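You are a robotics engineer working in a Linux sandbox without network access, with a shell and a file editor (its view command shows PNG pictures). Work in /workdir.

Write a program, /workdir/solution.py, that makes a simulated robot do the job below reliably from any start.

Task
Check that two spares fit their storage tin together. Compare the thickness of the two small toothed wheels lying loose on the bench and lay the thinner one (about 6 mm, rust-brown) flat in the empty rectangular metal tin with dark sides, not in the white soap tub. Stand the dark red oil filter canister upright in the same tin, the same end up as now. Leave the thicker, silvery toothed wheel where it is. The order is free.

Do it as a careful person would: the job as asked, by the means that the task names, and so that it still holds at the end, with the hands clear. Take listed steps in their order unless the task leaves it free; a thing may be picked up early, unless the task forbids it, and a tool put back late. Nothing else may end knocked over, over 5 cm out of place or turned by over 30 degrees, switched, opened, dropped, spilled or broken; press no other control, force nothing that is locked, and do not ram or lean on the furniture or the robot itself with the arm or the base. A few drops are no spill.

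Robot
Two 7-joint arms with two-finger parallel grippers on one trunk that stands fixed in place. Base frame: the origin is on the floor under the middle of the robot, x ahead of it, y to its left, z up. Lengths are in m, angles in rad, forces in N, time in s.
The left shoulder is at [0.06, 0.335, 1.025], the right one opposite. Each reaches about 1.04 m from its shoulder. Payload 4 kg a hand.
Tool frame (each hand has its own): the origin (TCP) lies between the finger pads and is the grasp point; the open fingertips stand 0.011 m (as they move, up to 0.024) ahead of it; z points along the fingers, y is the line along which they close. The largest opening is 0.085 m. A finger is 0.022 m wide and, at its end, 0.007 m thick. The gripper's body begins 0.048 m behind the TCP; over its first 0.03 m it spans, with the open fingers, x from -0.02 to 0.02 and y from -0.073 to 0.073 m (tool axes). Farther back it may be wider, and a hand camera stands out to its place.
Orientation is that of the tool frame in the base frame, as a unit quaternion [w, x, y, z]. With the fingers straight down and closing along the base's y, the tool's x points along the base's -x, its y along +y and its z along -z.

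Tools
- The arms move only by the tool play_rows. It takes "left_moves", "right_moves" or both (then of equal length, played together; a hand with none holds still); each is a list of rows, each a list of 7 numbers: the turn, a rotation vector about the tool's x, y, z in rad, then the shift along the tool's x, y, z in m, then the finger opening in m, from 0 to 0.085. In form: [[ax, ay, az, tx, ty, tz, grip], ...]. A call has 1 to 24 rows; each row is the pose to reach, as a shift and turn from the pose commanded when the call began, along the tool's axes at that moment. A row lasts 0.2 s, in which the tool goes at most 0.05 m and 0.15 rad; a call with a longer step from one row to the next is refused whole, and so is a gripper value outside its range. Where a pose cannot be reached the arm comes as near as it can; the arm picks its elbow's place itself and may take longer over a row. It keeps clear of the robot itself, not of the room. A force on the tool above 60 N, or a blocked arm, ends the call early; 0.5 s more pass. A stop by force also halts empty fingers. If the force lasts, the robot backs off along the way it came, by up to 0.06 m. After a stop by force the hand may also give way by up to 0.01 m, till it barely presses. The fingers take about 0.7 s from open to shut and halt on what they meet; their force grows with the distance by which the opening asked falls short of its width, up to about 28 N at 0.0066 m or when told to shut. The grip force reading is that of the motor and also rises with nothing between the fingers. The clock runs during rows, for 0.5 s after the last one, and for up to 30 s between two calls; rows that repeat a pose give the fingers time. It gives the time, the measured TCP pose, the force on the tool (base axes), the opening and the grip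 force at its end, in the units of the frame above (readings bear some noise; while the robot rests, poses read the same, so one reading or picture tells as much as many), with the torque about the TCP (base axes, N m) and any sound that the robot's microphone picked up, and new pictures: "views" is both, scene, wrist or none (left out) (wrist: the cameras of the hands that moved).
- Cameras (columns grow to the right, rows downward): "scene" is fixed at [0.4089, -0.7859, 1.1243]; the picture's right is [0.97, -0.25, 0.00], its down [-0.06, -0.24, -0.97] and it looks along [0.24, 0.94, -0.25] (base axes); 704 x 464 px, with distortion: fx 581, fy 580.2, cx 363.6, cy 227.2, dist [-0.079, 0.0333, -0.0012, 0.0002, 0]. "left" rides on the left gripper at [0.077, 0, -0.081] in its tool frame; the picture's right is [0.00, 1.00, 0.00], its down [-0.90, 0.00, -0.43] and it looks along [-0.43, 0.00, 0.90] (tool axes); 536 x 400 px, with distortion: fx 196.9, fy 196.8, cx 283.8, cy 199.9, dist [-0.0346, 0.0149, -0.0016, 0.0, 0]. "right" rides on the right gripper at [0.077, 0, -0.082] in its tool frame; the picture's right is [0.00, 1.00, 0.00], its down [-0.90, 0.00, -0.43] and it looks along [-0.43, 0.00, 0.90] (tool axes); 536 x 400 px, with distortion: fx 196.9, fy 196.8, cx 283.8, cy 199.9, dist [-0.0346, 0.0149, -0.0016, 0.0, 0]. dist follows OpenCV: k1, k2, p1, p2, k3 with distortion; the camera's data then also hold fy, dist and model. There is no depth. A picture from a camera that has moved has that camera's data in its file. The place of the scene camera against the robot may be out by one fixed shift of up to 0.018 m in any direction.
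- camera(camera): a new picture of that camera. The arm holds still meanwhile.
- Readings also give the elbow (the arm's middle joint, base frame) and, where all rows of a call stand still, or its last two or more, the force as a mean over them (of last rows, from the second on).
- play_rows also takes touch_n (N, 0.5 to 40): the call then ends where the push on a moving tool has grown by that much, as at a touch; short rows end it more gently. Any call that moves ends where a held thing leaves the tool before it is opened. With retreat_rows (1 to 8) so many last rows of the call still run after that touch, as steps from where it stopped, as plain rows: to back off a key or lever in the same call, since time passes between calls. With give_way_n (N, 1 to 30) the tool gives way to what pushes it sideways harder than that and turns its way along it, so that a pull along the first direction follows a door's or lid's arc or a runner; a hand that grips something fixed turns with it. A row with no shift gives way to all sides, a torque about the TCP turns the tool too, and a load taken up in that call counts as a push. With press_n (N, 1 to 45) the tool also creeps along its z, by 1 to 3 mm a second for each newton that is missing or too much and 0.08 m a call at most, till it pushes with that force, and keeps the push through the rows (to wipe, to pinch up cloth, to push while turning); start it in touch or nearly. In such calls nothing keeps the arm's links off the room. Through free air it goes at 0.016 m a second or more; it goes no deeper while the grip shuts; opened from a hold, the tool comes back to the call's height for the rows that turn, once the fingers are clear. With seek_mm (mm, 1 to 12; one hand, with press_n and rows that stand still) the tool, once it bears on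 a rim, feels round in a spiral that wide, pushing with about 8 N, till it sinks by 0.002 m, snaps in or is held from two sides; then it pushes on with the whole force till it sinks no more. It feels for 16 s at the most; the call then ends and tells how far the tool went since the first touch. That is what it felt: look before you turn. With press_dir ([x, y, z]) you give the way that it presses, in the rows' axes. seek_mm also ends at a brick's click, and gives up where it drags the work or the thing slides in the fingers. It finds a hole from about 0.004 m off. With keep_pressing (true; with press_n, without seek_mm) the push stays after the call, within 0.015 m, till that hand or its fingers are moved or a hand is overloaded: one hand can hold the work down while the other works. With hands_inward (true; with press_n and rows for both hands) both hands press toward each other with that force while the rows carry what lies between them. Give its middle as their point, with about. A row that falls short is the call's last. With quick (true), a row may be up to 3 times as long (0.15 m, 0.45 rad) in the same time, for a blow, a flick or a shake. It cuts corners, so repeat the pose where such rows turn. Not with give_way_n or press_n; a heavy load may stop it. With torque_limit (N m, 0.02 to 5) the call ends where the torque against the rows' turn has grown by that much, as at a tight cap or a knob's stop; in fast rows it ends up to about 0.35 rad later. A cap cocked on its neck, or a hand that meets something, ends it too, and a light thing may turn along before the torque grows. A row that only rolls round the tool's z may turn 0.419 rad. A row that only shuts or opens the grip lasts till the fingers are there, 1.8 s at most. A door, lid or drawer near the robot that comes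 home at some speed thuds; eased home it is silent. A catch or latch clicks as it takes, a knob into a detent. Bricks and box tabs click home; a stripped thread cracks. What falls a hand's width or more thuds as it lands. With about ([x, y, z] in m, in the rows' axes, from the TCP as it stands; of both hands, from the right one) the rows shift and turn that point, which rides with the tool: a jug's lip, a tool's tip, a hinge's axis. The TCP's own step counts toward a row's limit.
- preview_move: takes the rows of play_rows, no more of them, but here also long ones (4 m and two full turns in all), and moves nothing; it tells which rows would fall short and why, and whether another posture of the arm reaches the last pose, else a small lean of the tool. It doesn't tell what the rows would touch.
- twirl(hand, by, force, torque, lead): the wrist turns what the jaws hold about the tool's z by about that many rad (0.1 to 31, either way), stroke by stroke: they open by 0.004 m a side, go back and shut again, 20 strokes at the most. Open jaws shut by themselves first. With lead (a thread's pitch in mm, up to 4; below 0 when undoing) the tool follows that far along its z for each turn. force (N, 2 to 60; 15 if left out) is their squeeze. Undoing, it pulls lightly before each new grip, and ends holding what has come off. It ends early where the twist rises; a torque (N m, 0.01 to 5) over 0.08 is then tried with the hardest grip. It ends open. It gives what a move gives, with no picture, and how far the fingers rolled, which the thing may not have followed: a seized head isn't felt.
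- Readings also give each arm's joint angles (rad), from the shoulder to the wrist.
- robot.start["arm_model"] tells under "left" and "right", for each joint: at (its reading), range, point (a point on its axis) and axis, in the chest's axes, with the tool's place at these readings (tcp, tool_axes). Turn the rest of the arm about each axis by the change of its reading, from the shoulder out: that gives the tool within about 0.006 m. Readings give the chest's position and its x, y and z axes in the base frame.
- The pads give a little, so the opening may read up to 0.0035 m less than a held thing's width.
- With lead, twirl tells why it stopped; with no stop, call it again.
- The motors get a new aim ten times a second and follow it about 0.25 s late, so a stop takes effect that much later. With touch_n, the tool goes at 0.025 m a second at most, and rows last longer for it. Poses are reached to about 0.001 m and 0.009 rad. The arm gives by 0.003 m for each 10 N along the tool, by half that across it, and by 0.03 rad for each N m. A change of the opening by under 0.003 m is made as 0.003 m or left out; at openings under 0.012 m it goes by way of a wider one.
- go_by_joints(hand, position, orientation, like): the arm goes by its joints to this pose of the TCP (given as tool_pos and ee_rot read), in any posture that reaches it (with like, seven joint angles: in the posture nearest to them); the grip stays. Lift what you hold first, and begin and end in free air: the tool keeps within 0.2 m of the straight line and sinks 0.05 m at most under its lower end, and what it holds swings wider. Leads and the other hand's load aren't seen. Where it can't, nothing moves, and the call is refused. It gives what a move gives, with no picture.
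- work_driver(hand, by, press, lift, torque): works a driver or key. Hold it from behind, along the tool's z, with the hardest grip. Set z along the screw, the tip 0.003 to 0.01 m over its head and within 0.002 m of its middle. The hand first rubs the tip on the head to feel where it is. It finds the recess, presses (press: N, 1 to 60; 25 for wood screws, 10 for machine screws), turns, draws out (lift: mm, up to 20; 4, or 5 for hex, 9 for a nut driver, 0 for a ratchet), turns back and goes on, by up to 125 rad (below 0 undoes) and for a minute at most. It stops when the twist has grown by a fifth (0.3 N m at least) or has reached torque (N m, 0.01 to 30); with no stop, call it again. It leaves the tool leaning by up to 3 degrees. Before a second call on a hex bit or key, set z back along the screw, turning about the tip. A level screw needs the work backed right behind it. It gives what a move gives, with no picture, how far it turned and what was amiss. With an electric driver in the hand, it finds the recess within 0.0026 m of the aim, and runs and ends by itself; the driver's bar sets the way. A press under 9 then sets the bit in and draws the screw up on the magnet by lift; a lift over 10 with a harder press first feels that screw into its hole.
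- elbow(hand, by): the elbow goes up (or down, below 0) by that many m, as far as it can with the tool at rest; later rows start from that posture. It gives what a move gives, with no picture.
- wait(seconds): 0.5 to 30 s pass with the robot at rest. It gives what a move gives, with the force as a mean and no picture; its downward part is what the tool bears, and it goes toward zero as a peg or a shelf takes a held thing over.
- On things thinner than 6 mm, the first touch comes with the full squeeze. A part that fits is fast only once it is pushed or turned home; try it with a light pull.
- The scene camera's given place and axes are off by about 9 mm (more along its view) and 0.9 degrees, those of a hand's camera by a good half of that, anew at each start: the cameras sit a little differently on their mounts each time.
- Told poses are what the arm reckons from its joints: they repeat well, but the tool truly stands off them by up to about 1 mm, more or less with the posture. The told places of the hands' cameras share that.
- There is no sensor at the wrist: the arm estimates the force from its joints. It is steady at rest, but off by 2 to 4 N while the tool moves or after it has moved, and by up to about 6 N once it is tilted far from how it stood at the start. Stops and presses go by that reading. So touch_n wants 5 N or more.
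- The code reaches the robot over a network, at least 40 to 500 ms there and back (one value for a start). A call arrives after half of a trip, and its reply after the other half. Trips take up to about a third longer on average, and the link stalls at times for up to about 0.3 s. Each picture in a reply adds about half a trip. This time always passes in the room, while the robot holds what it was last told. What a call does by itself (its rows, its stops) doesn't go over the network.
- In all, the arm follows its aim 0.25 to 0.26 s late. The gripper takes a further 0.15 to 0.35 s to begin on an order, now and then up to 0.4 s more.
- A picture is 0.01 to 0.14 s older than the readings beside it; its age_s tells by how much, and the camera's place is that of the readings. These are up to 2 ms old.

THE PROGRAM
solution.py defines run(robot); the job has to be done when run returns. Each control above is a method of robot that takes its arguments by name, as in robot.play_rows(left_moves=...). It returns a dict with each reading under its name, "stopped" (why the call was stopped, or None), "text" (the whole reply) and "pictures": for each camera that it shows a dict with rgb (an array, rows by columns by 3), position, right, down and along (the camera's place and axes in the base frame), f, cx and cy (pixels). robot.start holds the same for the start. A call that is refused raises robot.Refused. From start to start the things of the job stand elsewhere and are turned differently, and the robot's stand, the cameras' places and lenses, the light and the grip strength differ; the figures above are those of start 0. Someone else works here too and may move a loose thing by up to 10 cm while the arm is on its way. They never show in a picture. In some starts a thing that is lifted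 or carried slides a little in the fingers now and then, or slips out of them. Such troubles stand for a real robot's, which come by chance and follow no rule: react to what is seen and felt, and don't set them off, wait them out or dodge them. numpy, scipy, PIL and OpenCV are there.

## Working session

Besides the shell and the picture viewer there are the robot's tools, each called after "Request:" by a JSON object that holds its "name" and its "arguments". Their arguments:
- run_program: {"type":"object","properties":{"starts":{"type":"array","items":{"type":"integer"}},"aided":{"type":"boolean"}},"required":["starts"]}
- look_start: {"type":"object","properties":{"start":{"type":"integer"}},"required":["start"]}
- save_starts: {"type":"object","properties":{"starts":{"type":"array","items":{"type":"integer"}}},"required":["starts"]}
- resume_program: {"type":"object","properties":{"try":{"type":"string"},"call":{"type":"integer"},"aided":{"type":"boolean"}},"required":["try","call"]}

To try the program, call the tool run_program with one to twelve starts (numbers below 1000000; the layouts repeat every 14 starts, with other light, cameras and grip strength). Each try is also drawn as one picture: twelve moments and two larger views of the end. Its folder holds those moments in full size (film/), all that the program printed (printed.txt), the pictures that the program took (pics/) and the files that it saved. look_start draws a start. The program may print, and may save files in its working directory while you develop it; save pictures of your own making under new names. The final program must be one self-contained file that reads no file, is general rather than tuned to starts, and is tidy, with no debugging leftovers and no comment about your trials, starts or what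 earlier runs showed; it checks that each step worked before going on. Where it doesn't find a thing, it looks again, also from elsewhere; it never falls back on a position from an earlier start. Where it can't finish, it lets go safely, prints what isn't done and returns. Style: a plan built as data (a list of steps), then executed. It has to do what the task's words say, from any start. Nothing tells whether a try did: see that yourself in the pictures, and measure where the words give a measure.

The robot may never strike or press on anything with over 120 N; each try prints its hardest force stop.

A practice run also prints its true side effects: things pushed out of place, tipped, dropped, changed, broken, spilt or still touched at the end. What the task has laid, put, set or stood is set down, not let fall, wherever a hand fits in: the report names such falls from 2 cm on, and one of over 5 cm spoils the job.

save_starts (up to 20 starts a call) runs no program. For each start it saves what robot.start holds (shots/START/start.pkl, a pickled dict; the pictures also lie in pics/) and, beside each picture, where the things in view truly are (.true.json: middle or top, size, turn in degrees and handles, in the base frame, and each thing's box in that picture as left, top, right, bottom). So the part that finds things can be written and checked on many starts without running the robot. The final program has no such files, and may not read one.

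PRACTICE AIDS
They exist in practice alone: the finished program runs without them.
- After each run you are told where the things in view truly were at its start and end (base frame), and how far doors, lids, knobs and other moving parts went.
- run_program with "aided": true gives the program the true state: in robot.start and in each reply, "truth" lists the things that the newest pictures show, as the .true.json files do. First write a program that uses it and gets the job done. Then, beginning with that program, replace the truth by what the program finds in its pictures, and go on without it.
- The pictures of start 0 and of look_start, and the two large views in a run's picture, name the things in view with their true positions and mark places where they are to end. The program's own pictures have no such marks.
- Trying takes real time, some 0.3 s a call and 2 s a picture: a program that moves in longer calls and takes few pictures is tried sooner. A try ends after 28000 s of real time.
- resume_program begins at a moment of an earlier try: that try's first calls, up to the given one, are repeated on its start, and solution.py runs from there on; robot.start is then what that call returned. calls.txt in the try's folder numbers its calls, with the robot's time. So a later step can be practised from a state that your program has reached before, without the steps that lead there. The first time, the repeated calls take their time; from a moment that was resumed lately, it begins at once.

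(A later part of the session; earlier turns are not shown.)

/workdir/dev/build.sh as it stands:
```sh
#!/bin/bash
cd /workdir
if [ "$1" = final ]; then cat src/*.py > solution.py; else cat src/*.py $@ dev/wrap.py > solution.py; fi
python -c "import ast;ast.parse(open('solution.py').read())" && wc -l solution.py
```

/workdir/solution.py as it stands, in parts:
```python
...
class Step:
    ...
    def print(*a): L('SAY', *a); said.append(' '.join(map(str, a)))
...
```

```bash
cd /workdir && cat src/40_scene.py src/50_planner.py
```

```text
# ------------------------------------------------------------------ what is known of the bench

LEVEL = 0.1
ASKEW = {THIN_WHEEL: 0.35, FILTER: 0.15}    # the least lean that can be told from none


class Area:
    """A part of the bench's plane, as an obstacle of some height."""

    def __init__(self, grid, mask, top):
        self.grid, self.top = grid, top
        self.gaps = grid.pitch * (ndimage.distance_transform_edt(~mask) - ndimage.distance_transform_edt(mask))

    def distance(self, xy):
        return self.grid.look_up(self.gaps, xy)


def convincing(views, fit):
    if fit is None:
        return False
    if fit.kind is TIN:
        return fit.match > 0.25
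    if fit.kind is FILTER:
        return fit.match > 0.62
    if fit.kind is THIN_WHEEL and fit.match > 0.45 and fit.contrast > 0.55:
        return True
    return fit.match > 0.35 and toothedness(views, fit) > 0.33


class Scene:
    """Where the things were last seen, and which of them have to be looked for."""

    def __init__(self):
        self.bench = BENCH_HEIGHT
        self.grid = Grid(WORK_AREA, 0.002)
        self.places = {}
        self.missing = set(KINDS)
        self.clutter = self.off_bench = None

    def __getitem__(self, kind):
        return self.places[kind]

    def others(self, *kinds):
        return [place for kind, place in self.places.items() if kind not in kinds]

    def support(self, xy):
        tin = self.places.get(TIN)
        return tin.floor if tin and tin.inset(xy) > 0 else self.bench

    def raised(self, thing):
        """How far a level thing is over the bench or the tin's floor."""
        return thing.middle[2] - thing.kind.height / 2 - self.support(thing.middle[:2])

    def sees(self, kind):
        return kind not in self.missing

    def is_level(self, kind):
        return kind in self.places and self[kind].lean < LEVEL

    def rests(self, kind):
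        """Whether a thing lies flat or stands upright, on the bench or on the tin's floor."""
        return self.is_level(kind) and self.raised(self[kind]) < 0.005

    def over_tin(self, kind):
        return kind in self.places and TIN in self.places and self[TIN].inset(self[kind].middle[:2]) > 0

    def in_tin(self, kind):
        return self.over_tin(kind) and self.rests(kind) and self[TIN].holds(self[kind])

    def both_in_tin(self):
        if not (self.in_tin(THIN_WHEEL) and self.in_tin(FILTER)):
            return False
        return self[THIN_WHEEL].distance(self[FILTER].middle[:2]) > FILTER.radius - 0.004

    def is_mapped(self):
        return self.clutter is not None

    def map_bench(self, views):
        """Tell bare wood from the clutter on it and from the drop beyond its edge."""
        wood, count = mean_top_view(views, [np.float32(is_wood(blur(view.traits, 1.0))) for view in views],
                                    self.grid, self.bench)
        bare = ndimage.binary_opening(wood * count > 0.5 * np.minimum(count, 2) + 0.1, iterations=3)
        labels, _ = ndimage.label(bare)
        bare = labels == 1 + np.argmax(np.bincount(labels[bare] - 1))
        outline = cv2.convexHull(cv2.findNonZero(np.uint8(bare)))
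        top = cv2.fillConvexPoly(np.zeros(bare.shape, np.uint8), outline, 1)
        clutter = ndimage.binary_erosion(top, iterations=8) & ~bare & (count > 0)
        for place in self.places.values():
            clutter &= np.linalg.norm(self.grid.xy - place.foot[:2], axis=-1) > place.kind.radius + 0.035
        self.clutter = Area(self.grid, ndimage.binary_opening(clutter, iterations=3), self.bench + 0.04)
        self.off_bench = Area(self.grid, top == 0, self.bench)

    def update(self, views, wanted, held=None):
        """Take the wanted things' places from new views, and those of others if they have moved."""
        for kind in KINDS:
            if kind is THIN_WHEEL and self.sees(FILTER) and held is not FILTER:
                # In bright light the filter's top looks much like the wheel.
                for view in views:
                    view.hide(ring_points(self[FILTER], RINGS[FILTER][0]))
            if kind in wanted:
                self.note(kind, self.locate(views, kind))
            elif kind is not held and kind in self.places and self.has_gone(views, kind):
                found = self.locate(views, kind)
                if found and 0.006 < apart(found, self[kind]) < 0.15:
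                    self.note(kind, found)

    def note(self, kind, place):
        if place is None:
            self.missing.add(kind)
            return
        self.missing.discard(kind)
        if kind is TIN and TIN in self.places:
            old = self[TIN]
            place.yaw = old.yaw + wrapped(place.yaw - old.yaw, np.pi)
            for thing in filter(old.holds, self.others(TIN)):
                thing.foot[:2] = place.spot(old.local(thing.foot[:2]))[:2]
        self.places[kind] = place

    def has_gone(self, views, kind):
        """Whether the views show a thing's place well, and the thing not on it."""
        old = self[kind]
        outline = ring_points(Thing(kind, old.foot), [(kind.height, kind.radius)])
        near = [view for view in views
                if view.sees(outline) > 0.8 and np.linalg.norm(view.position - old.middle) < 0.3]
        if not near:
            return False
        fit = self.fit(near, old)
        return not convincing(near, fit) or apart(fit, old) > 0.006

    def locate(self, views, kind):
        """Look for a thing where it was, then all over the views."""
        fit = self.fit(views, self[kind]) if kind in self.places else None
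        if convincing(views, fit):
            return fit
        if kind is TIN:
            guesses = tin_guesses(views, self.bench, self.grid)
        else:
            guesses = [Thing(kind, np.append(xy, self.bench)) for xy in blobs(views, kind, self.bench, self.grid)]
        return best_fit(fit for fit in (self.fit(views, guess) for guess in guesses) if convincing(views, fit))

    def fit(self, views, guess):
        if guess.kind is TIN:
            return fit_tin(views, guess)
        tin, xy = self.places.get(TIN), guess.middle[:2]
        if len(views) == 1 and (guess.lean > LEVEL or self.raised(guess) > 0.005):
            return fit_thing(views, guess, tin)
        resting = fit_thing(views, Thing(guess.kind, np.append(xy, self.support(xy))), tin)
        if len(views) == 1 or guess.kind is THICK_WHEEL or resting is None or resting.match < 0.25:
            return resting
        free = fit_anyhow(views, resting, tin)
        gain = free.match - resting.match if free else 0.0
        if gain > 0.03 and free.lean > ASKEW[free.kind]:
            return free
        if gain > 0.06 and self.raised(free) > 0.012:
            return free.turned(UP)
        return resting


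# ------------------------------------------------------------------ choosing the hand and its poses

# Places for the middle of either spare in the tin's own axes, and the slack that each leaves
# to the walls and for the other spare.
SPOTS = np.mgrid[-33:34, -15:16].reshape(2, -1).T / 1000
WALL_SLACK = np.min(TIN_INNER - np.abs(SPOTS), axis=1) - FILTER.radius

WIDEST_TURN = np.radians(100)       # of the hand's yaw from the line of the arm
TURNS = sorted(np.linspace(-WIDEST_TURN, WIDEST_TURN, 31), key=abs)
TILTS = np.radians(np.arange(0, 55, 3))
ALL_TILTS = np.radians(np.arange(-36, 61, 4))
TURNING_GRIP = np.array([0.0, 0.0, 0.013])      # the middle of a filter that is to be turned


def slack_beside(spot):
    """The slack that the second spare has on each spot, with the first one on this spot."""
    between = np.linalg.norm(SPOTS - spot, axis=1) - FILTER.radius - THIN_WHEEL.radius
    return np.minimum(between, WALL_SLACK)


ROOM_LEFT = np.array([slack_beside(spot).max() for spot in SPOTS])


@dataclass(frozen=True)
class Choice:
    """A pose for a hand, how wide the fingers are in it, and how awkward it is."""
    cost: float = np.inf
    hand: str = None
    pose: Pose = None
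    opening: float = None


@dataclass(frozen=True)
class Transfer:
    """The poses in which to take a thing and to put it on the bench; with no place, in the tin."""
    cost: float = np.inf
    pick: Choice = None
    place: Pose = None


def cheapest(choices):
    return min(choices, key=lambda choice: choice.cost)


def shortfall(gap, wanted):
    return (np.maximum(wanted - gap, 0) / wanted) ** 2


class Planner:
    def __init__(self, scene):
        self.scene = scene
        self.failed = []        # poses that did not work out, as (hand, pose)
        self.reserve = 0.0      # of reach and of room, kept back while planning ahead

    def strain(self, hand, pose):
        """How awkward a pose is for the arm, with the lift from it."""
        stretch = max(pose.stretch(hand), pose.shifted(UP * CARRY_HEIGHT).stretch(hand))
        if stretch > FULL_REACH - 2 * self.reserve:
            return np.inf
        failures = sum(other == hand and tried.is_like(pose) for other, tried in self.failed)
        turn = pose.yaw - bearing(hand, pose.position)
        return ((max(stretch - EASY_REACH, 0) / 0.03) ** 2 + 0.2 * turn ** 2
                + 0.75 * pose.tilt ** 2 + 2 * failures)

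    def judged(self, hand, pose, opening, obstacles, best=Choice(), cost=0.0):
        """The better of a choice and a new pose, which has to keep clear of the obstacles."""
        cost += self.strain(hand, pose)
        if cost < best.cost:
            points = pose.place(hand_points(opening))
            gap = clearance(points, obstacles)
            cost += 3 * shortfall(gap, 0.012) + 10 * shortfall(gap, 0.003) if gap > 0.001 else np.inf
            cost += 3 * shortfall(clearance(points, [self.scene.clutter]), 0.012)
        return Choice(cost, hand, pose, opening) if cost < best.cost else best

    def stance(self, hand, tilt, kind, middle, held, opening):
        """The best pose in which the point held of the tool frame is at a thing's middle."""
        best = Choice()
        for turn in TURNS:
            pose = Pose.putting(held, middle, bearing(hand, middle) + turn, tilt)
            best = self.judged(hand, pose, opening, self.scene.others(kind), best)
        return best

    def stance_in_tin(self, hand, tilt, kind, held):
        """The best pose to set a thing down in the tin, clear of the walls and the other spare."""
        scene, tin = self.scene, self.scene[TIN]
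        other = FILTER if kind is THIN_WHEEL else THIN_WHEEL
        room = slack_beside(tin.local(scene[other].middle[:2])) if scene.over_tin(other) else ROOM_LEFT
        straight, half = bearing(hand, tin.foot), UP * kind.height / 2
        central = Pose.putting(held, tin.spot(np.zeros(2)) + half, tin.yaw, tilt)
        fingers = central.place(hand_points(2 * kind.radius))
        fingers = tin.local(fingers[fingers[:, 2] < tin.top - 0.0005 + self.reserve, :2])
        best = Choice()
        for turn in np.radians(np.arange(0, 360, 3)):
            yaw = straight + wrapped(tin.yaw + turn - straight)
            if abs(yaw - straight) > WIDEST_TURN:
                continue
            slack = np.minimum(WALL_SLACK, room)
            if len(fingers):
                turned = fingers @ Tin(tin.foot, turn).axes
                beside = np.minimum(TIN_INNER - turned.max(0) - SPOTS, TIN_INNER + turned.min(0) + SPOTS)
                slack = np.minimum(slack, beside.min(1))
            merit = slack + 0.05 * room + 0.02 * WALL_SLACK
            for end in (SPOTS[:, 0] > 0, SPOTS[:, 0] < 0):
                spot = np.argmax(np.where(end, merit, -1))
                if slack[spot] > self.reserve / 2:
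                    pose = Pose.putting(held, tin.spot(SPOTS[spot]) + half, yaw, tilt)
                    best = self.judged(hand, pose, kind.release, scene.others(kind, TIN), best,
                                       6 * shortfall(slack[spot], 0.005))
        return best

    def room_for_filter(self):
        scene = self.scene
        if scene.both_in_tin() or not scene.in_tin(THIN_WHEEL):
            return scene.both_in_tin()
        return slack_beside(scene[TIN].local(scene[THIN_WHEEL].middle[:2])).max() > 0.002

    def room_at(self, kind, xy):
        """How far places are from all that is in a thing's way, and from the bench's edge."""
        scene = self.scene
        areas = scene.others(kind) + [scene.clutter, scene.off_bench]
        return np.min([area.distance(xy) for area in areas], axis=0)

    def free_spot(self, kind, hands=SIDE):
        """Where a thing's middle would be on a spot of bare bench that some hands get at easily."""
        scene, cells = self.scene, self.scene.grid.xy[::5, ::5].reshape(-1, 2)
        gaps = self.room_at(kind, cells) * (scene[TIN].inset(cells) < 0)
        reach = np.max([np.linalg.norm(cells - SHOULDER[hand][:2], axis=1) for hand in hands], axis=0)
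        best = cells[np.argmin(reach + 2 * shortfall(gaps, 0.08))]
        return np.append(best, scene.bench + kind.height / 2)

    def transfer(self, kind):
        """The best way to get a thing into the tin: at one go, or by way of a free spot."""
        middle, spot = self.scene[kind].middle, self.free_spot(kind)
        opening = kind.release + 0.003 if self.scene.in_tin(kind) else kind.approach
        direct, to_spot, from_spot = [], [], []
        self.reserve = 0.002
        for hand, tilt in product(SIDE, TILTS):
            held = grip_point(kind, tilt)
            pick = self.stance(hand, tilt, kind, middle, held, opening)
            on_spot = self.stance(hand, tilt, kind, spot, held, kind.approach)
            in_tin = self.stance_in_tin(hand, tilt, kind, held)
            direct.append(Transfer(pick.cost + in_tin.cost, pick))
            to_spot.append(Transfer(pick.cost + on_spot.cost, pick, on_spot.pose))
            from_spot.append(on_spot.cost + in_tin.cost)
        self.reserve = 0.0
        relay = cheapest(to_spot)
        return cheapest(direct + [replace(relay, cost=relay.cost + min(from_spot) + 2)])

    def grips_on_filter(self, hand):
        """Ways to take the filter however it lies: each a choice, and whether it bears turning.

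        Inside the tin, where the fingers may not get down beside it, they can pinch it over the rim.
        """
        scene, thing = self.scene, self.scene[FILTER]
        in_tin = scene.over_tin(FILTER)
        for turn, tilt in product(TURNS, ALL_TILTS):
            pose = Pose.putting(TURNING_GRIP, thing.middle, bearing(hand, thing.middle) + turn, tilt)
            skew = abs(thing.axis @ pose.axes[:, 1])
            if 0.06 < skew < 0.985:
                continue
            width = FILTER.height if skew > 0.5 else 2 * FILTER.radius
            opening = width + (0.008 if in_tin else 0.014)
            yield self.judged(hand, pose, opening, scene.others(FILTER), cost=skew / 2), True
            if in_tin and tilt >= 0:
                over_rim = np.append(thing.middle[:2], max(scene[TIN].top + 0.002, thing.middle[2] - 0.01))
                pinch = Pose.putting(finger_corner(width, tilt) * [min(tilt / 0.3, 1), 1, 1], over_rim, pose.yaw, tilt)
                yield self.judged(hand, pinch, opening, scene.others(FILTER), cost=4 - 2 * skew), False

    def righting(self):
        """The best way to stand the filter on a free spot.

        Where the wrist cannot turn it so far at one go, it is laid there with its cap toward the arm.
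        """
        thing, transfers = self.scene[FILTER], [Transfer()]
        for hand in SIDE:
            spot = self.free_spot(FILTER, [hand])
            outward = bearing(hand, spot)
            places = [Pose.putting(TURNING_GRIP, spot, outward + turn, tilt)
                      for turn, tilt in product(TURNS, ALL_TILTS)]
            costs = np.array([self.judged(hand, place, FILTER.approach, self.scene.others(FILTER)).cost
                              for place in places])
            frames, tilts = np.array([place.axes for place in places]), np.array([place.tilt for place in places])
            for pick, firm in self.grips_on_filter(hand):
                if pick.pose is None:
                    continue
                axis = thing.axis @ pick.pose.axes
                caps = frames @ unit(axis * ([0, 1, 0] if abs(axis[1]) > 0.5 else [1, 0, 1]))
                lying = 10 + 2 * caps @ heading(outward)
                total = costs + np.select([caps[:, 2] > 0.999, np.abs(caps[:, 2]) < 0.04], [0, lying], np.inf)
                total += 0 if firm else 30 * np.abs(tilts - pick.pose.tilt)
                transfers.append(Transfer(pick.cost + total.min(), pick, places[total.argmin()]))
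        return cheapest(transfers)

    def better_spot(self):
        """Where to drag the wheel: if it lies in the tin, to an end; else to where it has more room."""
        scene, tin, xy = self.scene, self.scene[TIN], self.scene[THIN_WHEEL].middle[:2]
        if scene.in_tin(THIN_WHEEL):
            return tin.spot(np.array([np.copysign(SPOTS.max() - 0.002, tin.local(xy)[0]), 0.0]))[:2]
        spots = xy + np.concatenate([0.025 * CIRCLE, 0.035 * CIRCLE])
        spots = spots[(tin.inset(spots) > 0) == scene.over_tin(THIN_WHEEL)]
        room = self.room_at(THIN_WHEEL, spots) - 0.05 * np.linalg.norm(spots - tin.foot[:2], axis=1)
        return spots[np.argmax(room)]

    def stroke(self):
        """The poses between which the shut fingertips, pressed on the wheel, drag it to a better spot."""
        scene, wheel, to = self.scene, self.scene[THIN_WHEEL], self.better_spot()
        start = np.append(wheel.middle[:2], (wheel.middle[2] + wheel.top) / 2)
        end = np.append(to, scene.support(to) + THIN_WHEEL.height - 0.003)
        strokes = []
        for hand, tilt, turn in product(SIDE, TILTS[::2], TURNS):
            tip, yaw = finger_corner(0.0, tilt) * [min(tilt / 0.1, 1), 1, 1], bearing(hand, start) + turn
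            first, last = (self.judged(hand, Pose.putting(tip, at, yaw, tilt), 0.0, scene.others(THIN_WHEEL))
                           for at in (start, end))
            strokes.append(Transfer(first.cost + last.cost + 2 * tilt, first, last.pose))
        return cheapest(strokes)

    def way(self, hand, kind, held, start, goal):
        """The poses by which to carry a thing: low, over the bench and round what stands on it."""
        scene = self.scene
        tall = [thing for thing in scene.others(kind) if thing.top > scene.bench + TIN_HEIGHT + 0.005]
        no_landing = [(scene.off_bench, 30), (scene.clutter, 10)]
        no_landing += [(thing, 2) for thing in scene.others(kind, *filter(scene.in_tin, SPARES))]
        underside = held + ring_points(Thing.around(kind, np.zeros(3)), [(0, kind.radius)])[::4] @ start.axes
        body = np.concatenate([hand_points(2 * kind.radius)[::5], underside])

        aside = np.cross(UP, goal.position - start.position)
        aside /= max(np.linalg.norm(aside), 0.05)
        over = [pose.shifted(UP * (FILTER.height - TIN_HEIGHT)).within_reach(hand) for pose in (start, goal)]
        ways = [[goal], over + [goal]]
        ways += [[start.toward(goal, part).shifted(aside * offset), goal]
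                 for part in (0.2, 0.5, 0.8) for offset in np.linspace(-0.18, 0.18, 12)]

        def cost(way):
            poses = [a.toward(b, part) for a, b in zip([start] + way, way) for part in np.linspace(0, 1, 16)]
            if max(pose.stretch(hand) for pose in poses) > FULL_REACH + 0.003:
                return np.inf
            path = np.array([pose.place(held) for pose in poses])
            risk = 30 * shortfall(np.array([clearance(pose.place(body), tall) for pose in poses]), 0.012)
            risk += 10 * (path[:, 2] > path[0, 2] + 0.01)
            for area, weight in no_landing:
                risk += weight * shortfall(area.distance(path[:, :2]), kind.radius + 0.015)
            return np.linalg.norm(np.diff(path, axis=0), axis=1) @ (1 + risk[1:])

        return min(ways, key=cost)
```

```bash
cd /workdir && cat src/60_arms.py src/70_job.py
```

```text
# ------------------------------------------------------------------ moving the arms

MOST_ROWS = 24
TOUCH = 6.0     # N


class Trouble(Exception):
    """A step went otherwise than planned; a fresh look and another try may mend it."""


class Arms:
    """The robot's controls, in terms of poses."""

    def __init__(self, robot):
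        self.robot = robot
        self.readings = dict(robot.start)
        self.grip = dict.fromkeys(SIDE, WIDE_OPEN)

    def frame(self, hand):
        w, x, y, z = self.readings[f"{hand}_ee_rot"]
        return np.array(self.readings[f"{hand}_tool_pos"]), Rotation.from_quat([x, y, z, w]).as_matrix()

    def pose(self, hand):
        position, axes = self.frame(hand)
        yaw = np.arctan2(axes[0, 1], -axes[1, 1])
        return Pose(position, yaw, np.arctan2(axes[:, 2] @ heading(yaw), -axes[2, 2]))

    def opening(self, hand):
        return self.readings[f"{hand}_opening"]

    def play(self, rows, **options):
        """Play rows for some hands; gives why the call was stopped, if it was."""
        moves = {f"{hand}_moves": np.array(rows[hand], float).tolist() for hand in rows}
        try:
            self.readings.update(self.robot.play_rows(**moves, **options))
        except self.robot.Refused as refusal:
            raise Trouble(f"a move was refused: {refusal}") from refusal
        return self.readings["stopped"]

    def row(self, hand, pose):
        position, axes = self.frame(hand)
        turn = Rotation.from_matrix(axes.T @ pose.axes).as_rotvec()
        shift = (pose.within_reach(hand, FULL_REACH + 0.003).position - position) @ axes
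        return [*turn, *shift, self.grip[hand]]

    def move(self, goals, step=0.04, **options):
        """Take hands straight to poses, by at most step a row; gives why that was stopped, if it was."""
        for _ in range(4):
            starts = {hand: self.pose(hand) for hand in goals}
            count = 1 + int(max(max(np.linalg.norm(goal.position - starts[hand].position) / step,
                                    np.hypot(goal.yaw - starts[hand].yaw, goal.tilt - starts[hand].tilt) / 0.12)
                                for hand, goal in goals.items()))
            parts = np.minimum(np.arange(1, count + 3) / count, 1)
            stopped = self.play({hand: [self.row(hand, starts[hand].toward(goal, part)) for part in parts[:MOST_ROWS]]
                                 for hand, goal in goals.items()}, **options)
            if stopped or count < MOST_ROWS:
                break
        return stopped

    def miss(self, hand, goal):
        """How far a hand is from a pose, counting a turn by what it does 0.1 m from the TCP."""
        position, axes = self.frame(hand)
        turn = Rotation.from_matrix(axes.T @ goal.axes).magnitude()
        return max(np.linalg.norm(position - goal.position), 0.1 * turn)

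    def set_grip(self, hand, opening):
        self.grip[hand] = opening
        self.play({hand: [[0, 0, 0, 0, 0, 0, opening]] * 2})

    def turn_cameras_outward(self):
        """Roll each hand that faces the robot half round, the way that unwinds its wrist."""
        rows = {}
        for hand, side in SIDE.items():
            roll = wrapped(self.pose(hand).yaw)
            if abs(roll) > np.pi / 2:
                way = -side * (1 if self.readings[f"{hand}_joint angles"][6] > 0 else -1)
                roll = way * (way * roll % (2 * np.pi))
            rows[hand] = [[0, 0, part * roll, 0, 0, 0, WIDE_OPEN] for part in np.linspace(0, 1, 13)[1:]]
        self.play(rows)

    def view(self, hand, mount):
        self.readings.update(self.robot.camera(camera=hand))
        return View(hand, self.readings["pictures"][hand], *self.frame(hand), self.opening(hand), mount)


# ------------------------------------------------------------------ the job

# Camera places for looking the bench over: x, y of the left and of the right camera, height
# over the bench, and the hands' yaw and tilt.  The second round looks from elsewhere.
SURVEYS = (((0.72, 0.22, -0.22, 0.33, 0.0, 0.38), (0.78, 0.33, -0.15, 0.26, 0.79, 0.21),
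            (0.78, 0.22, -0.22, 0.24, 0.0, 0.63), (0.78, 0.15, -0.33, 0.26, -0.79, 0.28)),
           ((0.62, 0.36, -0.12, 0.27, 0.3, 0.45), (0.80, 0.42, -0.42, 0.27, 0.0, 0.55),
            (0.62, 0.12, -0.36, 0.27, -0.3, 0.45), (0.84, 0.14, -0.14, 0.25, 0.0, 0.6)))
# Camera places for a close look, from the point looked at: along the arm's line and across it.
SIDE_BY_SIDE = ((-0.045, -0.06), (-0.045, 0.06))
ALL_ROUND = ((-0.11, 0.0), (0.01, -0.09), (0.01, 0.09))
LOOK_HEIGHT = 0.235
PARKED = {hand: Pose(np.array([0.45, 0.45 * side, 1.05]), 0.0, 0.35) for hand, side in SIDE.items()}
SQUEEZE = 0.008         # how much narrower than a thing the fingers are told to shut


@dataclass
class Load:
    """What a hand holds: its middle and axis in the tool frame, and where it showed at first."""
    hand: str
    kind: Kind
    middle: np.ndarray
    axis: np.ndarray
    release: float
    shown: np.ndarray = None

    def at(self, pose):
        return Thing.around(self.kind, pose.place(self.middle), pose.axes @ self.axis)


class Job:
    def __init__(self, robot):
        self.arms = Arms(robot)
        self.scene = Scene()
        self.planner = Planner(self.scene)
        self.mounts = {hand: np.zeros(6) for hand in SIDE}
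        self.survey_views = []
        self.load = None
        self.thickness = {}
        self.inspected = False

    # -------------------------------------------------------------- moving

    def go(self, hand, goal, step=0.04, within=0.004):
        """Take a hand straight to a pose, and make sure that it got there."""
        for _ in range(3):
            self.check_stop(self.arms.move({hand: goal}, step))
            if self.arms.miss(hand, goal) < within:
                return
        if self.arms.miss(hand, goal) > max(within, 0.003):
            self.planner.failed.append((hand, goal))
            raise Trouble(f"the {hand} arm fell short of a pose")

    def check_stop(self, stopped, touching=False):
        load = self.load
        if load and ("left the tool" in (stopped or "")
                     or self.arms.opening(load.hand) < 2 * load.kind.radius - 0.005):
            self.let_go()
            raise Trouble(f"the {load.kind.name} slipped out of the fingers")
        if stopped and not touching:
            raise Trouble(f"a move was stopped: {stopped}")

    def touch_down(self, hand, goal):
        """Lower a hand till it meets something near a pose; gives how far over the pose that was."""
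        for height, step in ((0.005, 0.005), (-0.012, 0.001)):
            stopped = self.arms.move({hand: goal.shifted(UP * height)}, step, touch_n=TOUCH)
            self.check_stop(stopped, touching=True)
            if stopped:
                break
        return self.arms.pose(hand).position[2] - goal.position[2]

    def rise(self, hand):
        """Take an empty hand up and away from the things, and open it."""
        start = self.arms.pose(hand)
        for height, step in ((0.07, 0.01), (TRAVEL_HEIGHT, 0.03)):
            if self.arms.pose(hand).position[2] < self.scene.bench + height - 0.02:
                self.arms.move({hand: start.at_height(self.scene.bench + height)}, step)
        self.arms.grip[hand] = WIDE_OPEN

    def travel(self, hand, goal):
        """Take an empty hand to a pose over the things, with the other hand out of its way."""
        for other in SIDE:
            if other != hand and self.arms.miss(other, PARKED[other]) > 0.03:
                self.rise(other)
                self.arms.move({other: PARKED[other]})
        self.go(hand, goal.within_reach(hand), within=0.02)

    def park(self):
        for hand in SIDE:
            self.rise(hand)
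        self.arms.move(PARKED)

    def parked(self):
        return all(self.arms.miss(hand, PARKED[hand]) < 0.05 for hand in SIDE)

    def facing_outward(self):
        return all(abs(self.arms.pose(hand).yaw) < 2.9 for hand in SIDE)

    # -------------------------------------------------------------- looking

    def view(self, hand):
        view = self.arms.view(hand, self.mounts[hand])
        read_colours(view, self.scene.bench)
        return view

    def views_of(self, point, offsets=SIDE_BY_SIDE):
        """Close views of a point, by the hand that is nearer or already at work."""
        hand = min(SIDE, key=lambda hand: np.linalg.norm(point - SHOULDER[hand])
                   + 0.06 * (self.arms.miss(hand, PARKED[hand]) < 0.03))
        yaw, views = bearing(hand, point), []
        for along, across in offsets:
            camera = point + along * heading(yaw) + across * heading(yaw + np.pi / 2)
            camera[2] = self.scene.bench + LOOK_HEIGHT
            tilt = CAMERA_PITCH - np.arctan(along / LOOK_HEIGHT)
            self.travel(hand, Pose.putting(CAMERA_IN_TOOL, camera, yaw, tilt))
            views.append(self.view(hand))
        return views

    def survey(self):
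        """Look the bench over with both hands, and learn from it how their cameras are mounted."""
        scene, views = self.scene, []
        for x, left, right, height, yaw, tilt in SURVEYS[len(self.survey_views) // 8 % 2]:
            cameras = np.array([[x, y, scene.bench + height] for y in (left, right)])
            self.check_stop(self.arms.move({hand: Pose.putting(CAMERA_IN_TOOL, at, yaw, tilt).within_reach(hand)
                                            for hand, at in zip(SIDE, cameras)}))
            views += [self.view(hand) for hand in SIDE]
        self.survey_views += views
        if not scene.is_mapped():
            self.mounts, scene.bench, support = calibrate(self.survey_views, scene.bench)
            for view in self.survey_views:
                read_colours(view, scene.bench)
            if min(support.values()) < 60 and len(self.survey_views) < 16:
                raise Trouble("the views overlap too little to tell how the cameras are mounted")
        scene.update(views, set(scene.missing))
        if not scene.is_mapped() and scene.missing <= {THICK_WHEEL}:
            scene.map_bench(self.survey_views)

    def inspect(self, *kinds, offsets=SIDE_BY_SIDE):
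        """Take a close look at things; at the tin and what is in it too, if they are near it."""
        scene = self.scene
        point = np.mean([scene[kind].middle for kind in kinds], axis=0)
        views = self.views_of(point, offsets)
        if np.linalg.norm(point - scene[TIN].middle) < 0.09:
            kinds = {TIN, *kinds, *filter(scene.over_tin, SPARES)}
        scene.update(views, kinds)
        return views

    def find(self, kind):
        """Look for a thing where it was, then from all round that place, then all over the bench."""
        scene = self.scene
        for offsets in (SIDE_BY_SIDE, ALL_ROUND):
            if kind in scene.places and not scene.sees(kind):
                self.inspect(kind, offsets=offsets)
        if not scene.sees(kind):
            self.survey()
        if not scene.sees(kind):
            if kind is THIN_WHEEL and apart(scene[FILTER], scene[kind]) < 0.07:
                self.stand_filter_aside()
            raise Trouble(f"the {kind.name} is hidden or gone")

    def compare_wheels(self):
        for kind in (THICK_WHEEL, THIN_WHEEL):
            self.find(kind)
            views = self.inspect(kind)
            if not self.scene.sees(kind):
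                raise Trouble(f"the {kind.name} is not where it was")
            self.thickness[kind] = wheel_thickness(views, self.scene[kind], self.scene.bench)
        print(f"The brown wheel is about {1000 * self.thickness[THIN_WHEEL]:.0f} mm thick, "
              f"the silvery one about {1000 * self.thickness[THICK_WHEEL]:.0f} mm.")

    def brown_wheel_is_thinner(self):
        return self.thickness.get(THIN_WHEEL, np.inf) < self.thickness.get(THICK_WHEEL, 0)

    def inspect_tin(self):
        self.inspect(*SPARES)
        self.inspected = True

    def aim(self, hand, kind, pose, tolerance):
        """Look at a thing from where the hand is, and give the pose shifted along with it."""
        before = self.scene[kind]
        self.scene.update([self.view(hand)], {kind})
        if not self.scene.sees(kind) or apart(self.scene[kind], before) > tolerance:
            self.scene.missing.add(kind)
            raise Trouble(f"the {kind.name} is not where it was")
        return pose.shifted((self.scene[kind].middle - before.middle) * [1, 1, 0])

    def watch_load(self):
        """See whether the load has slid in the fingers; gives the view, with the load left out."""
        load, kind = self.load, self.load.kind
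        view, pose = self.view(load.hand), self.arms.pose(load.hand)
        self.check_stop(None)
        thing = load.at(pose)
        fit = fit_thing([view], thing, leeway=IN_HAND[kind], yaw=pose.yaw)
        if fit and fit.match > 0.5:
            shown = pose.local(fit.middle)
            if load.shown is None:
                load.shown = shown
            elif np.linalg.norm(shown - load.shown) > 0.0018:
                load.middle, load.shown = load.middle + shown - load.shown, shown
        view.hide(ring_points(thing, [(height, kind.radius + 0.002) for height in (0, kind.height)]))
        return view

    # -------------------------------------------------------------- handling

    def approach(self, kind, choice):
        """Bring the fingertips just over a thing, looking at it on the way; gives the pose to go to."""
        hand, pose, bench = choice.hand, choice.pose, self.scene.bench
        self.arms.grip[hand] = choice.opening
        self.travel(hand, pose.at_height(bench + TRAVEL_HEIGHT + 0.02))
        pose = self.aim(hand, kind, pose, 0.008)
        height = max(self.scene[kind].top, bench + FILTER.height) + 0.01
        hover = pose.at_height(height, finger_corner(0.0, pose.tilt))
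        self.go(hand, hover.within_reach(hand, FULL_REACH), within=0.0015)
        self.inspected = False
        return self.aim(hand, kind, pose, 0.005)

    def grasp(self, kind, choice, release):
        """Go down round a thing and grip it."""
        hand, off = choice.hand, 0.0
        pose = self.approach(kind, choice)
        if kind is THIN_WHEEL and self.scene.rests(kind):
            # The fingers lengthen as they shut, so feel the surface and back off by that much.
            touching = pose.at_height(self.scene[kind].foot[2], finger_corner(choice.opening, pose.tilt))
            self.go(hand, touching.shifted(UP * 0.035), step=0.02, within=0.0015)
            off = self.touch_down(hand, touching)
            if abs(off) < 0.0035:
                pose = pose.shifted(UP * off)
                self.go(hand, pose, within=0.0015)
        else:
            self.check_stop(self.arms.move({hand: pose}, 0.005, touch_n=TOUCH), touching=True)
        if self.arms.miss(hand, pose) > 0.003:
            self.scene.missing.add(kind)
            self.planner.failed.append((hand, pose))
            raise Trouble(f"the fingers did not get down round the {kind.name}")
        self.aim(hand, kind, pose, 0.004)
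        self.arms.set_grip(hand, 2 * kind.radius - SQUEEZE)
        thing, pose = self.scene[kind], self.arms.pose(hand)
        middle = pose.local(thing.middle + UP * off) * [1, 0, 1]
        self.load = Load(hand, kind, middle, thing.axis @ pose.axes, release)
        self.check_stop(None)

    def carrying(self, pose):
        """A pose, at the height at which the load clears the tin's rim."""
        load = self.load
        return pose.at_height(self.scene.bench + CARRY_HEIGHT + load.kind.height / 2, load.middle)

    def lift(self):
        self.go(self.load.hand, self.carrying(self.arms.pose(self.load.hand)), step=0.01)

    def carry(self, goal):
        load = self.load
        start = self.arms.pose(load.hand)
        for pose in self.planner.way(load.hand, load.kind, load.middle, start, self.carrying(goal)):
            self.go(load.hand, pose, step=0.02, within=0.0015)

    def let_go(self):
        """Open the fingers and take them up; the load is then to be looked for under them."""
        load, self.load = self.load, None
        xy = load.at(self.arms.pose(load.hand)).middle[:2]
        self.scene.places[load.kind] = Thing(load.kind, np.append(xy, self.scene.support(xy)))
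        self.scene.missing.add(load.kind)
        self.arms.set_grip(load.hand, load.release)
        self.rise(load.hand)

    def set_down(self, goal, leeway):
        """Lower the load, and let go if it came to rest near the height expected; else lift it."""
        if self.touch_down(self.load.hand, goal) > leeway:
            self.planner.failed.append((self.load.hand, goal))
            self.lift()
            return False
        self.let_go()
        return True

    def set_down_on_bench(self, goal):
        load = self.load
        self.carry(goal)
        if not self.set_down(goal.at_height(self.scene.bench + load.kind.height / 2, load.middle), 0.015):
            raise Trouble(f"the {load.kind.name} could not be set down on the bench")

    def set_down_in_tin(self):
        """Carry the load over the tin, see the tin from there, and set the load down in it."""
        load, scene = self.load, self.scene
        tilt, seen_from = self.arms.pose(load.hand).tilt, None
        for _ in range(8):
            goal = self.planner.stance_in_tin(load.hand, tilt, load.kind, load.middle).pose
            if goal is None:
                break
            self.carry(goal)
            if seen_from and self.arms.miss(load.hand, seen_from) < 0.008 and self.set_down(goal, 0.0045):
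                return
            scene.update([self.watch_load()], {TIN}, held=load.kind)
            if not scene.sees(TIN):
                break
            seen_from = self.arms.pose(load.hand)
        raise Trouble(f"the {load.kind.name} could not be set down in the tin")

    def put_in_tin(self, kind):
        """Take a thing to the tin; if no hand can as things stand, make room for it."""
        transfer = self.planner.transfer(kind)
        if transfer.cost == np.inf:
            self.make_room()
            return
        self.grasp(kind, transfer.pick, kind.release)
        self.watch_load()
        self.lift()
        self.watch_load()
        if transfer.place:
            self.set_down_on_bench(transfer.place)
        else:
            self.set_down_in_tin()

    def make_room(self):
        if self.scene.over_tin(FILTER):
            self.stand_filter_aside()
        else:
            self.drag_wheel()

    def drag_wheel(self):
        """Press the shut fingertips on the wheel and draw it to a better spot, where it lies flat."""
        stroke = self.planner.stroke()
        if stroke.cost == np.inf:
            raise Trouble("no hand can get at the thin wheel")
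        hand = stroke.pick.hand
        start = self.approach(THIN_WHEEL, replace(stroke.pick, opening=WIDE_OPEN))
        self.scene.missing.add(THIN_WHEEL)
        self.arms.set_grip(hand, 0.0)
        self.touch_down(hand, start)
        self.arms.move({hand: stroke.place}, 0.003, touch_n=3 * TOUCH)
        self.rise(hand)

    def flatten_wheel(self):
        """Draw the wheel off what it leans on, if a look from all round shows that it does."""
        self.inspect(THIN_WHEEL, offsets=ALL_ROUND)
        if self.scene.sees(THIN_WHEEL) and not self.scene.is_level(THIN_WHEEL):
            self.make_room()

    def right_filter(self):
        """Stand the filter up, if a look from all round shows that it does not stand."""
        self.inspect(FILTER, offsets=ALL_ROUND)
        if self.scene.sees(FILTER) and not self.scene.rests(FILTER):
            self.stand_filter_aside()

    def stand_filter_aside(self):
        transfer = self.planner.righting()
        if transfer.cost == np.inf:
            raise Trouble("no hand can get at the oil filter")
        self.grasp(FILTER, transfer.pick, transfer.pick.opening + 0.004)
        self.lift()
        self.set_down_on_bench(transfer.place)

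    def back_off(self):
        """Set down whatever is held, on a free spot if that can be done, and raise the hands."""
        load = self.load
        if load:
            spot, pose = self.planner.free_spot(load.kind), self.arms.pose(load.hand)
            goal = self.planner.stance(load.hand, pose.tilt, load.kind, spot, load.middle, load.release).pose
            with suppress(Trouble):
                if goal:
                    self.lift()
                    self.set_down_on_bench(goal)
            with suppress(Trouble):
                if self.load:
                    self.set_down(self.arms.pose(load.hand).at_height(spot[2], load.middle), np.inf)
        if self.load:
            self.let_go()
        for hand in SIDE:
            self.rise(hand)


# ------------------------------------------------------------------ the plan

MOST_ACTS = 150


@dataclass
class Step:
    """Something to bring about, how to tell that it holds, and how often to try in a row."""
    aim: str
    holds: Callable[[], bool]
    act: Callable[[], None]
    tries: int
    needed: bool = True
    tried: int = 0


def make_plan(job):
    scene = job.scene

    def see(kind):
        return Step(f"see where the {kind.name} is", partial(scene.sees, kind), partial(job.find, kind), 4)

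    return [
        Step("turn the hand cameras outward", job.facing_outward, job.arms.turn_cameras_outward, 2),
        Step("find the tin, the wheels and the filter", scene.is_mapped, job.survey, 4),
        Step("see that the brown wheel is the thinner one", job.brown_wheel_is_thinner, job.compare_wheels, 4,
             needed=False),
        see(TIN),
        see(FILTER),
        Step("have the filter standing", partial(scene.rests, FILTER), job.right_filter, 16),
        see(THIN_WHEEL),
        Step("have the thin wheel lying level", partial(scene.is_level, THIN_WHEEL), job.flatten_wheel, 8),
        Step("lay the thin wheel flat in the tin", partial(scene.in_tin, THIN_WHEEL),
             partial(job.put_in_tin, THIN_WHEEL), 20),
        Step("leave room beside the wheel", job.planner.room_for_filter, job.make_room, 3, needed=False),
        Step("stand the filter upright in the tin", scene.both_in_tin, partial(job.put_in_tin, FILTER), 20),
        Step("see both in the tin together", lambda: job.inspected, job.inspect_tin, 3),
        Step("take the hands clear", job.parked, job.park, 2),
    ]


def next_step(plan):
    """The first step that does not hold, passing over those not needed that are out of tries."""
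    for step in plan:
        if step.holds():
            step.tried = 0
        elif step.needed or step.tried < step.tries:
            return step
    return None


def run(robot):
    job = Job(robot)
    plan = make_plan(job)
    for _ in range(MOST_ACTS):
        step = next_step(plan)
        if step is None or step.tried == step.tries:
            break
        step.tried += 1
        try:
            step.act()
        except Trouble as trouble:
            print(f"Trying to {step.aim}: {trouble}.")
            with suppress(Trouble):
                job.back_off()
    if not job.parked():
        with suppress(Trouble):
            job.park()
    undone = [step.aim for step in plan if not step.holds()]
    print(f"Not done: {'; '.join(undone)}." if undone else "The thin wheel and the oil filter fit in the tin together.")
```

```bash
cd /workdir && cat dev/wrap.py; cat dev/sub.py; ls dev runs
```

```text
# ---- dev logging
import pickle as _pk, sys as _sys, time as _time, traceback as _tb, builtins as _bi
_real_run = run
_NAMES = {THIN_WHEEL: 'old sprocket', THICK_WHEEL: 'gear wheel', FILTER: 'used oil filter', TIN: 'tin of bolts'}
def run(robot):
    global print
    log = open('log.txt', 'w'); shots = []; truth = {}; said = []; st = {'t': 0, 'job': None}
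    np.set_printoptions(suppress=True, linewidth=200)
    def L(*a): _bi.print('%6.1f' % st['t'], *a, file=log, flush=True)
    def print(*a): L('SAY', *a); said.append(' '.join(map(str, a)))
    def who(): return '/'.join(f.name for f in _tb.extract_stack()[:-2] if f.name not in ('run', '<module>', 'main', 'f', 'go', 'move', '_run_module_as_main', '_run_code', 'put_in_tin', 'view', 'check_stop', 'views_of', 'g', 'fake', 'set_down_in_tin'))[-40:]
    def note(rep):
        st['t'] = rep['t']
        for t in rep.get('truth') or []: truth[t['name']] = t
    note(robot.start)
    play, view, snote, init = Arms.play, Arms.view, Scene.note, Job.__init__
    def f(self, rows, **o):
        s = play(self, rows, **o); r = self.readings; note(r)
        for h in rows:
            p = self.pose(h)
            L(who(), h, len(rows[h]), np.round(p.position, 4), np.round(np.degrees([p.yaw, p.tilt]), 1), 'w', r[h + '_opening'], 'F', r[h + '_force'], 'str %.3f' % p.stretch(h), ('STOP ' + s[11:18] + s[30:70]) if s else '', *[l for l in r['text'].splitlines() if 'sound' in l or 'short' in l])
        return s
    Arms.play = f
    def f(self, hand, mount):
        v = view(self, hand, mount); note(self.readings)
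        d = dict(self.readings['pictures'][hand]); d.update(cam=hand, tag=who(), truth=dict(truth), p=v.tool_position, R=v.tool_rotation, open=v.opening, mount=np.array(mount), t=st['t'], bench=st['job'].scene.bench)
        d['rgb'] = cv2.imencode('.png', np.asarray(d['rgb']))[1]
        L('VIEW', len(shots), who()); shots.append(d); return v
    Arms.view = f
    def f(self, kind, place):
        snote(self, kind, place); t = truth.get(_NAMES[kind])
        if place is None: L('   MISSING', kind.name, t and (t['centre'], t['tilt'])); return
        L('   SEEN', kind.name, np.round(place.middle, 4), 'match %.2f' % place.match, 'yaw %.1f' % np.degrees(place.yaw) if kind is TIN else 'lean %.0f' % np.degrees(place.lean), *(('err', np.round((place.middle - t['centre']) * 1000, 1), t['tilt']) if t else ()))
    Scene.note = f
    def f(self, robot): init(self, robot); st['job'] = self
    Job.__init__ = f
    try:
        if '_prepare' in globals(): _prepare(robot, L, truth)
        _real_run(robot)
    except Exception:
        L(_tb.format_exc()); said.append('EXC ' + _tb.format_exc()[-400:])
    finally:
        _pk.dump(shots, open('shots.pkl', 'wb'))
    short = [s.split(': ', 1)[-1].replace('the thin wheel', 'W').replace('the oil filter', 'F').replace(' out of the fingers', '').replace('is not where it was', 'moved').replace('The brown wheel is about', '').replace(' mm thick, the silvery one about ', '/').replace('The thin wheel and F fit in the tin together.', 'DONE') if not s.startswith(('Not', 'EXC')) else s for s in said]
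    _bi.print('t=%.0f views=%d' % (st['t'], len(shots)), ' '.join(short))
def sub(p,pairs):
    p='/workdir/src/'+p;s=open(p).read()
    for a,b in pairs:
        assert s.count(a)==1,(p,a,s.count(a))
        s=s.replace(a,b)
    open(p,'w').write(s)
dev:
build.sh
data.py
dev_kin.py
dev_list.py
exp1.py
exp2.py
exp3.py
exp4.py
exp5.py
exp6.py
explib.py
mont.py
sub.py
t_any.py
t_cal.py
t_conv.py
t_conv2.py
t_fit.py
t_hand.py
t_pairs.py
t_plan.py
t_right.py
t_rim.py
t_see.py
t_stats.py
t_thick.py
t_tin.py
t_traits.py
wrap.py

runs:
002_start10
003_start0
004_start1
004_start11
004_start14
004_start5
005_start13
006_start13
007_start0
007_start10
007_start3
008_start1
008_start10
008_start11
009_start12
009_start13
009_start14
009_start15
009_start2
009_start3
009_start4
009_start5
009_start6
009_start7
009_start8
009_start9
010_start1
010_start13
011_start20
011_start21
011_start22
011_start23
011_start24
011_start25
011_start26
011_start27
011_start28
011_start29
011_start30
011_start31
012_start1
012_start11
012_start20
012_start21
012_start23
012_start27
012_start6
012_start7
013_start32
013_start33
013_start34
013_start35
013_start36
013_start37
014_start32
014_start33
014_start34
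014_start35
015_start32
015_start33
015_start34
015_start35
016_start34
016_start35
016_start36
016_start37
016_start38
016_start39
016_start40
016_start41
```

```bash
cd /workdir && dev/build.sh final && awk 'length>110{print FILENAME":"FNR": "length}' src/*.py; python -m pyflakes solution.py 2>&1 | head; python - <<'E'
import ast,re,collections
s=open('/workdir/solution.py').read()
t=ast.parse(s)
names=set()
for n in ast.walk(t):
    if isinstance(n,(ast.FunctionDef,ast.ClassDef)): names.add(n.name)
    if isinstance(n,ast.Name) and isinstance(n.ctx,ast.Store): names.add(n.id)
    if isinstance(n,ast.Attribute) and isinstance(n.ctx,ast.Store): names.add(n.attr)
    if isinstance(n,ast.alias): names.add((n.asname or n.name))
    if isinstance(n,ast.arg): names.add(n.arg)
for n in sorted(names):
    c=len(re.findall(r'\b'+re.escape(n)+r'\b',s))
    if c<2: print('once:',n)
E
```

```text
1667 solution.py
src/20_camera.py:185: 112
src/30_vision.py:41: 111
src/30_vision.py:44: 115
src/40_scene.py:14: 111
src/40_scene.py:140: 114
src/40_scene.py:141: 111
src/50_planner.py:168: 119
src/50_planner.py:184: 114
src/60_arms.py:53: 112
src/60_arms.py:56: 118
src/70_job.py:126: 112
src/70_job.py:441: 120
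python3.13: No module named pyflakes
once: __getitem__
once: run
```

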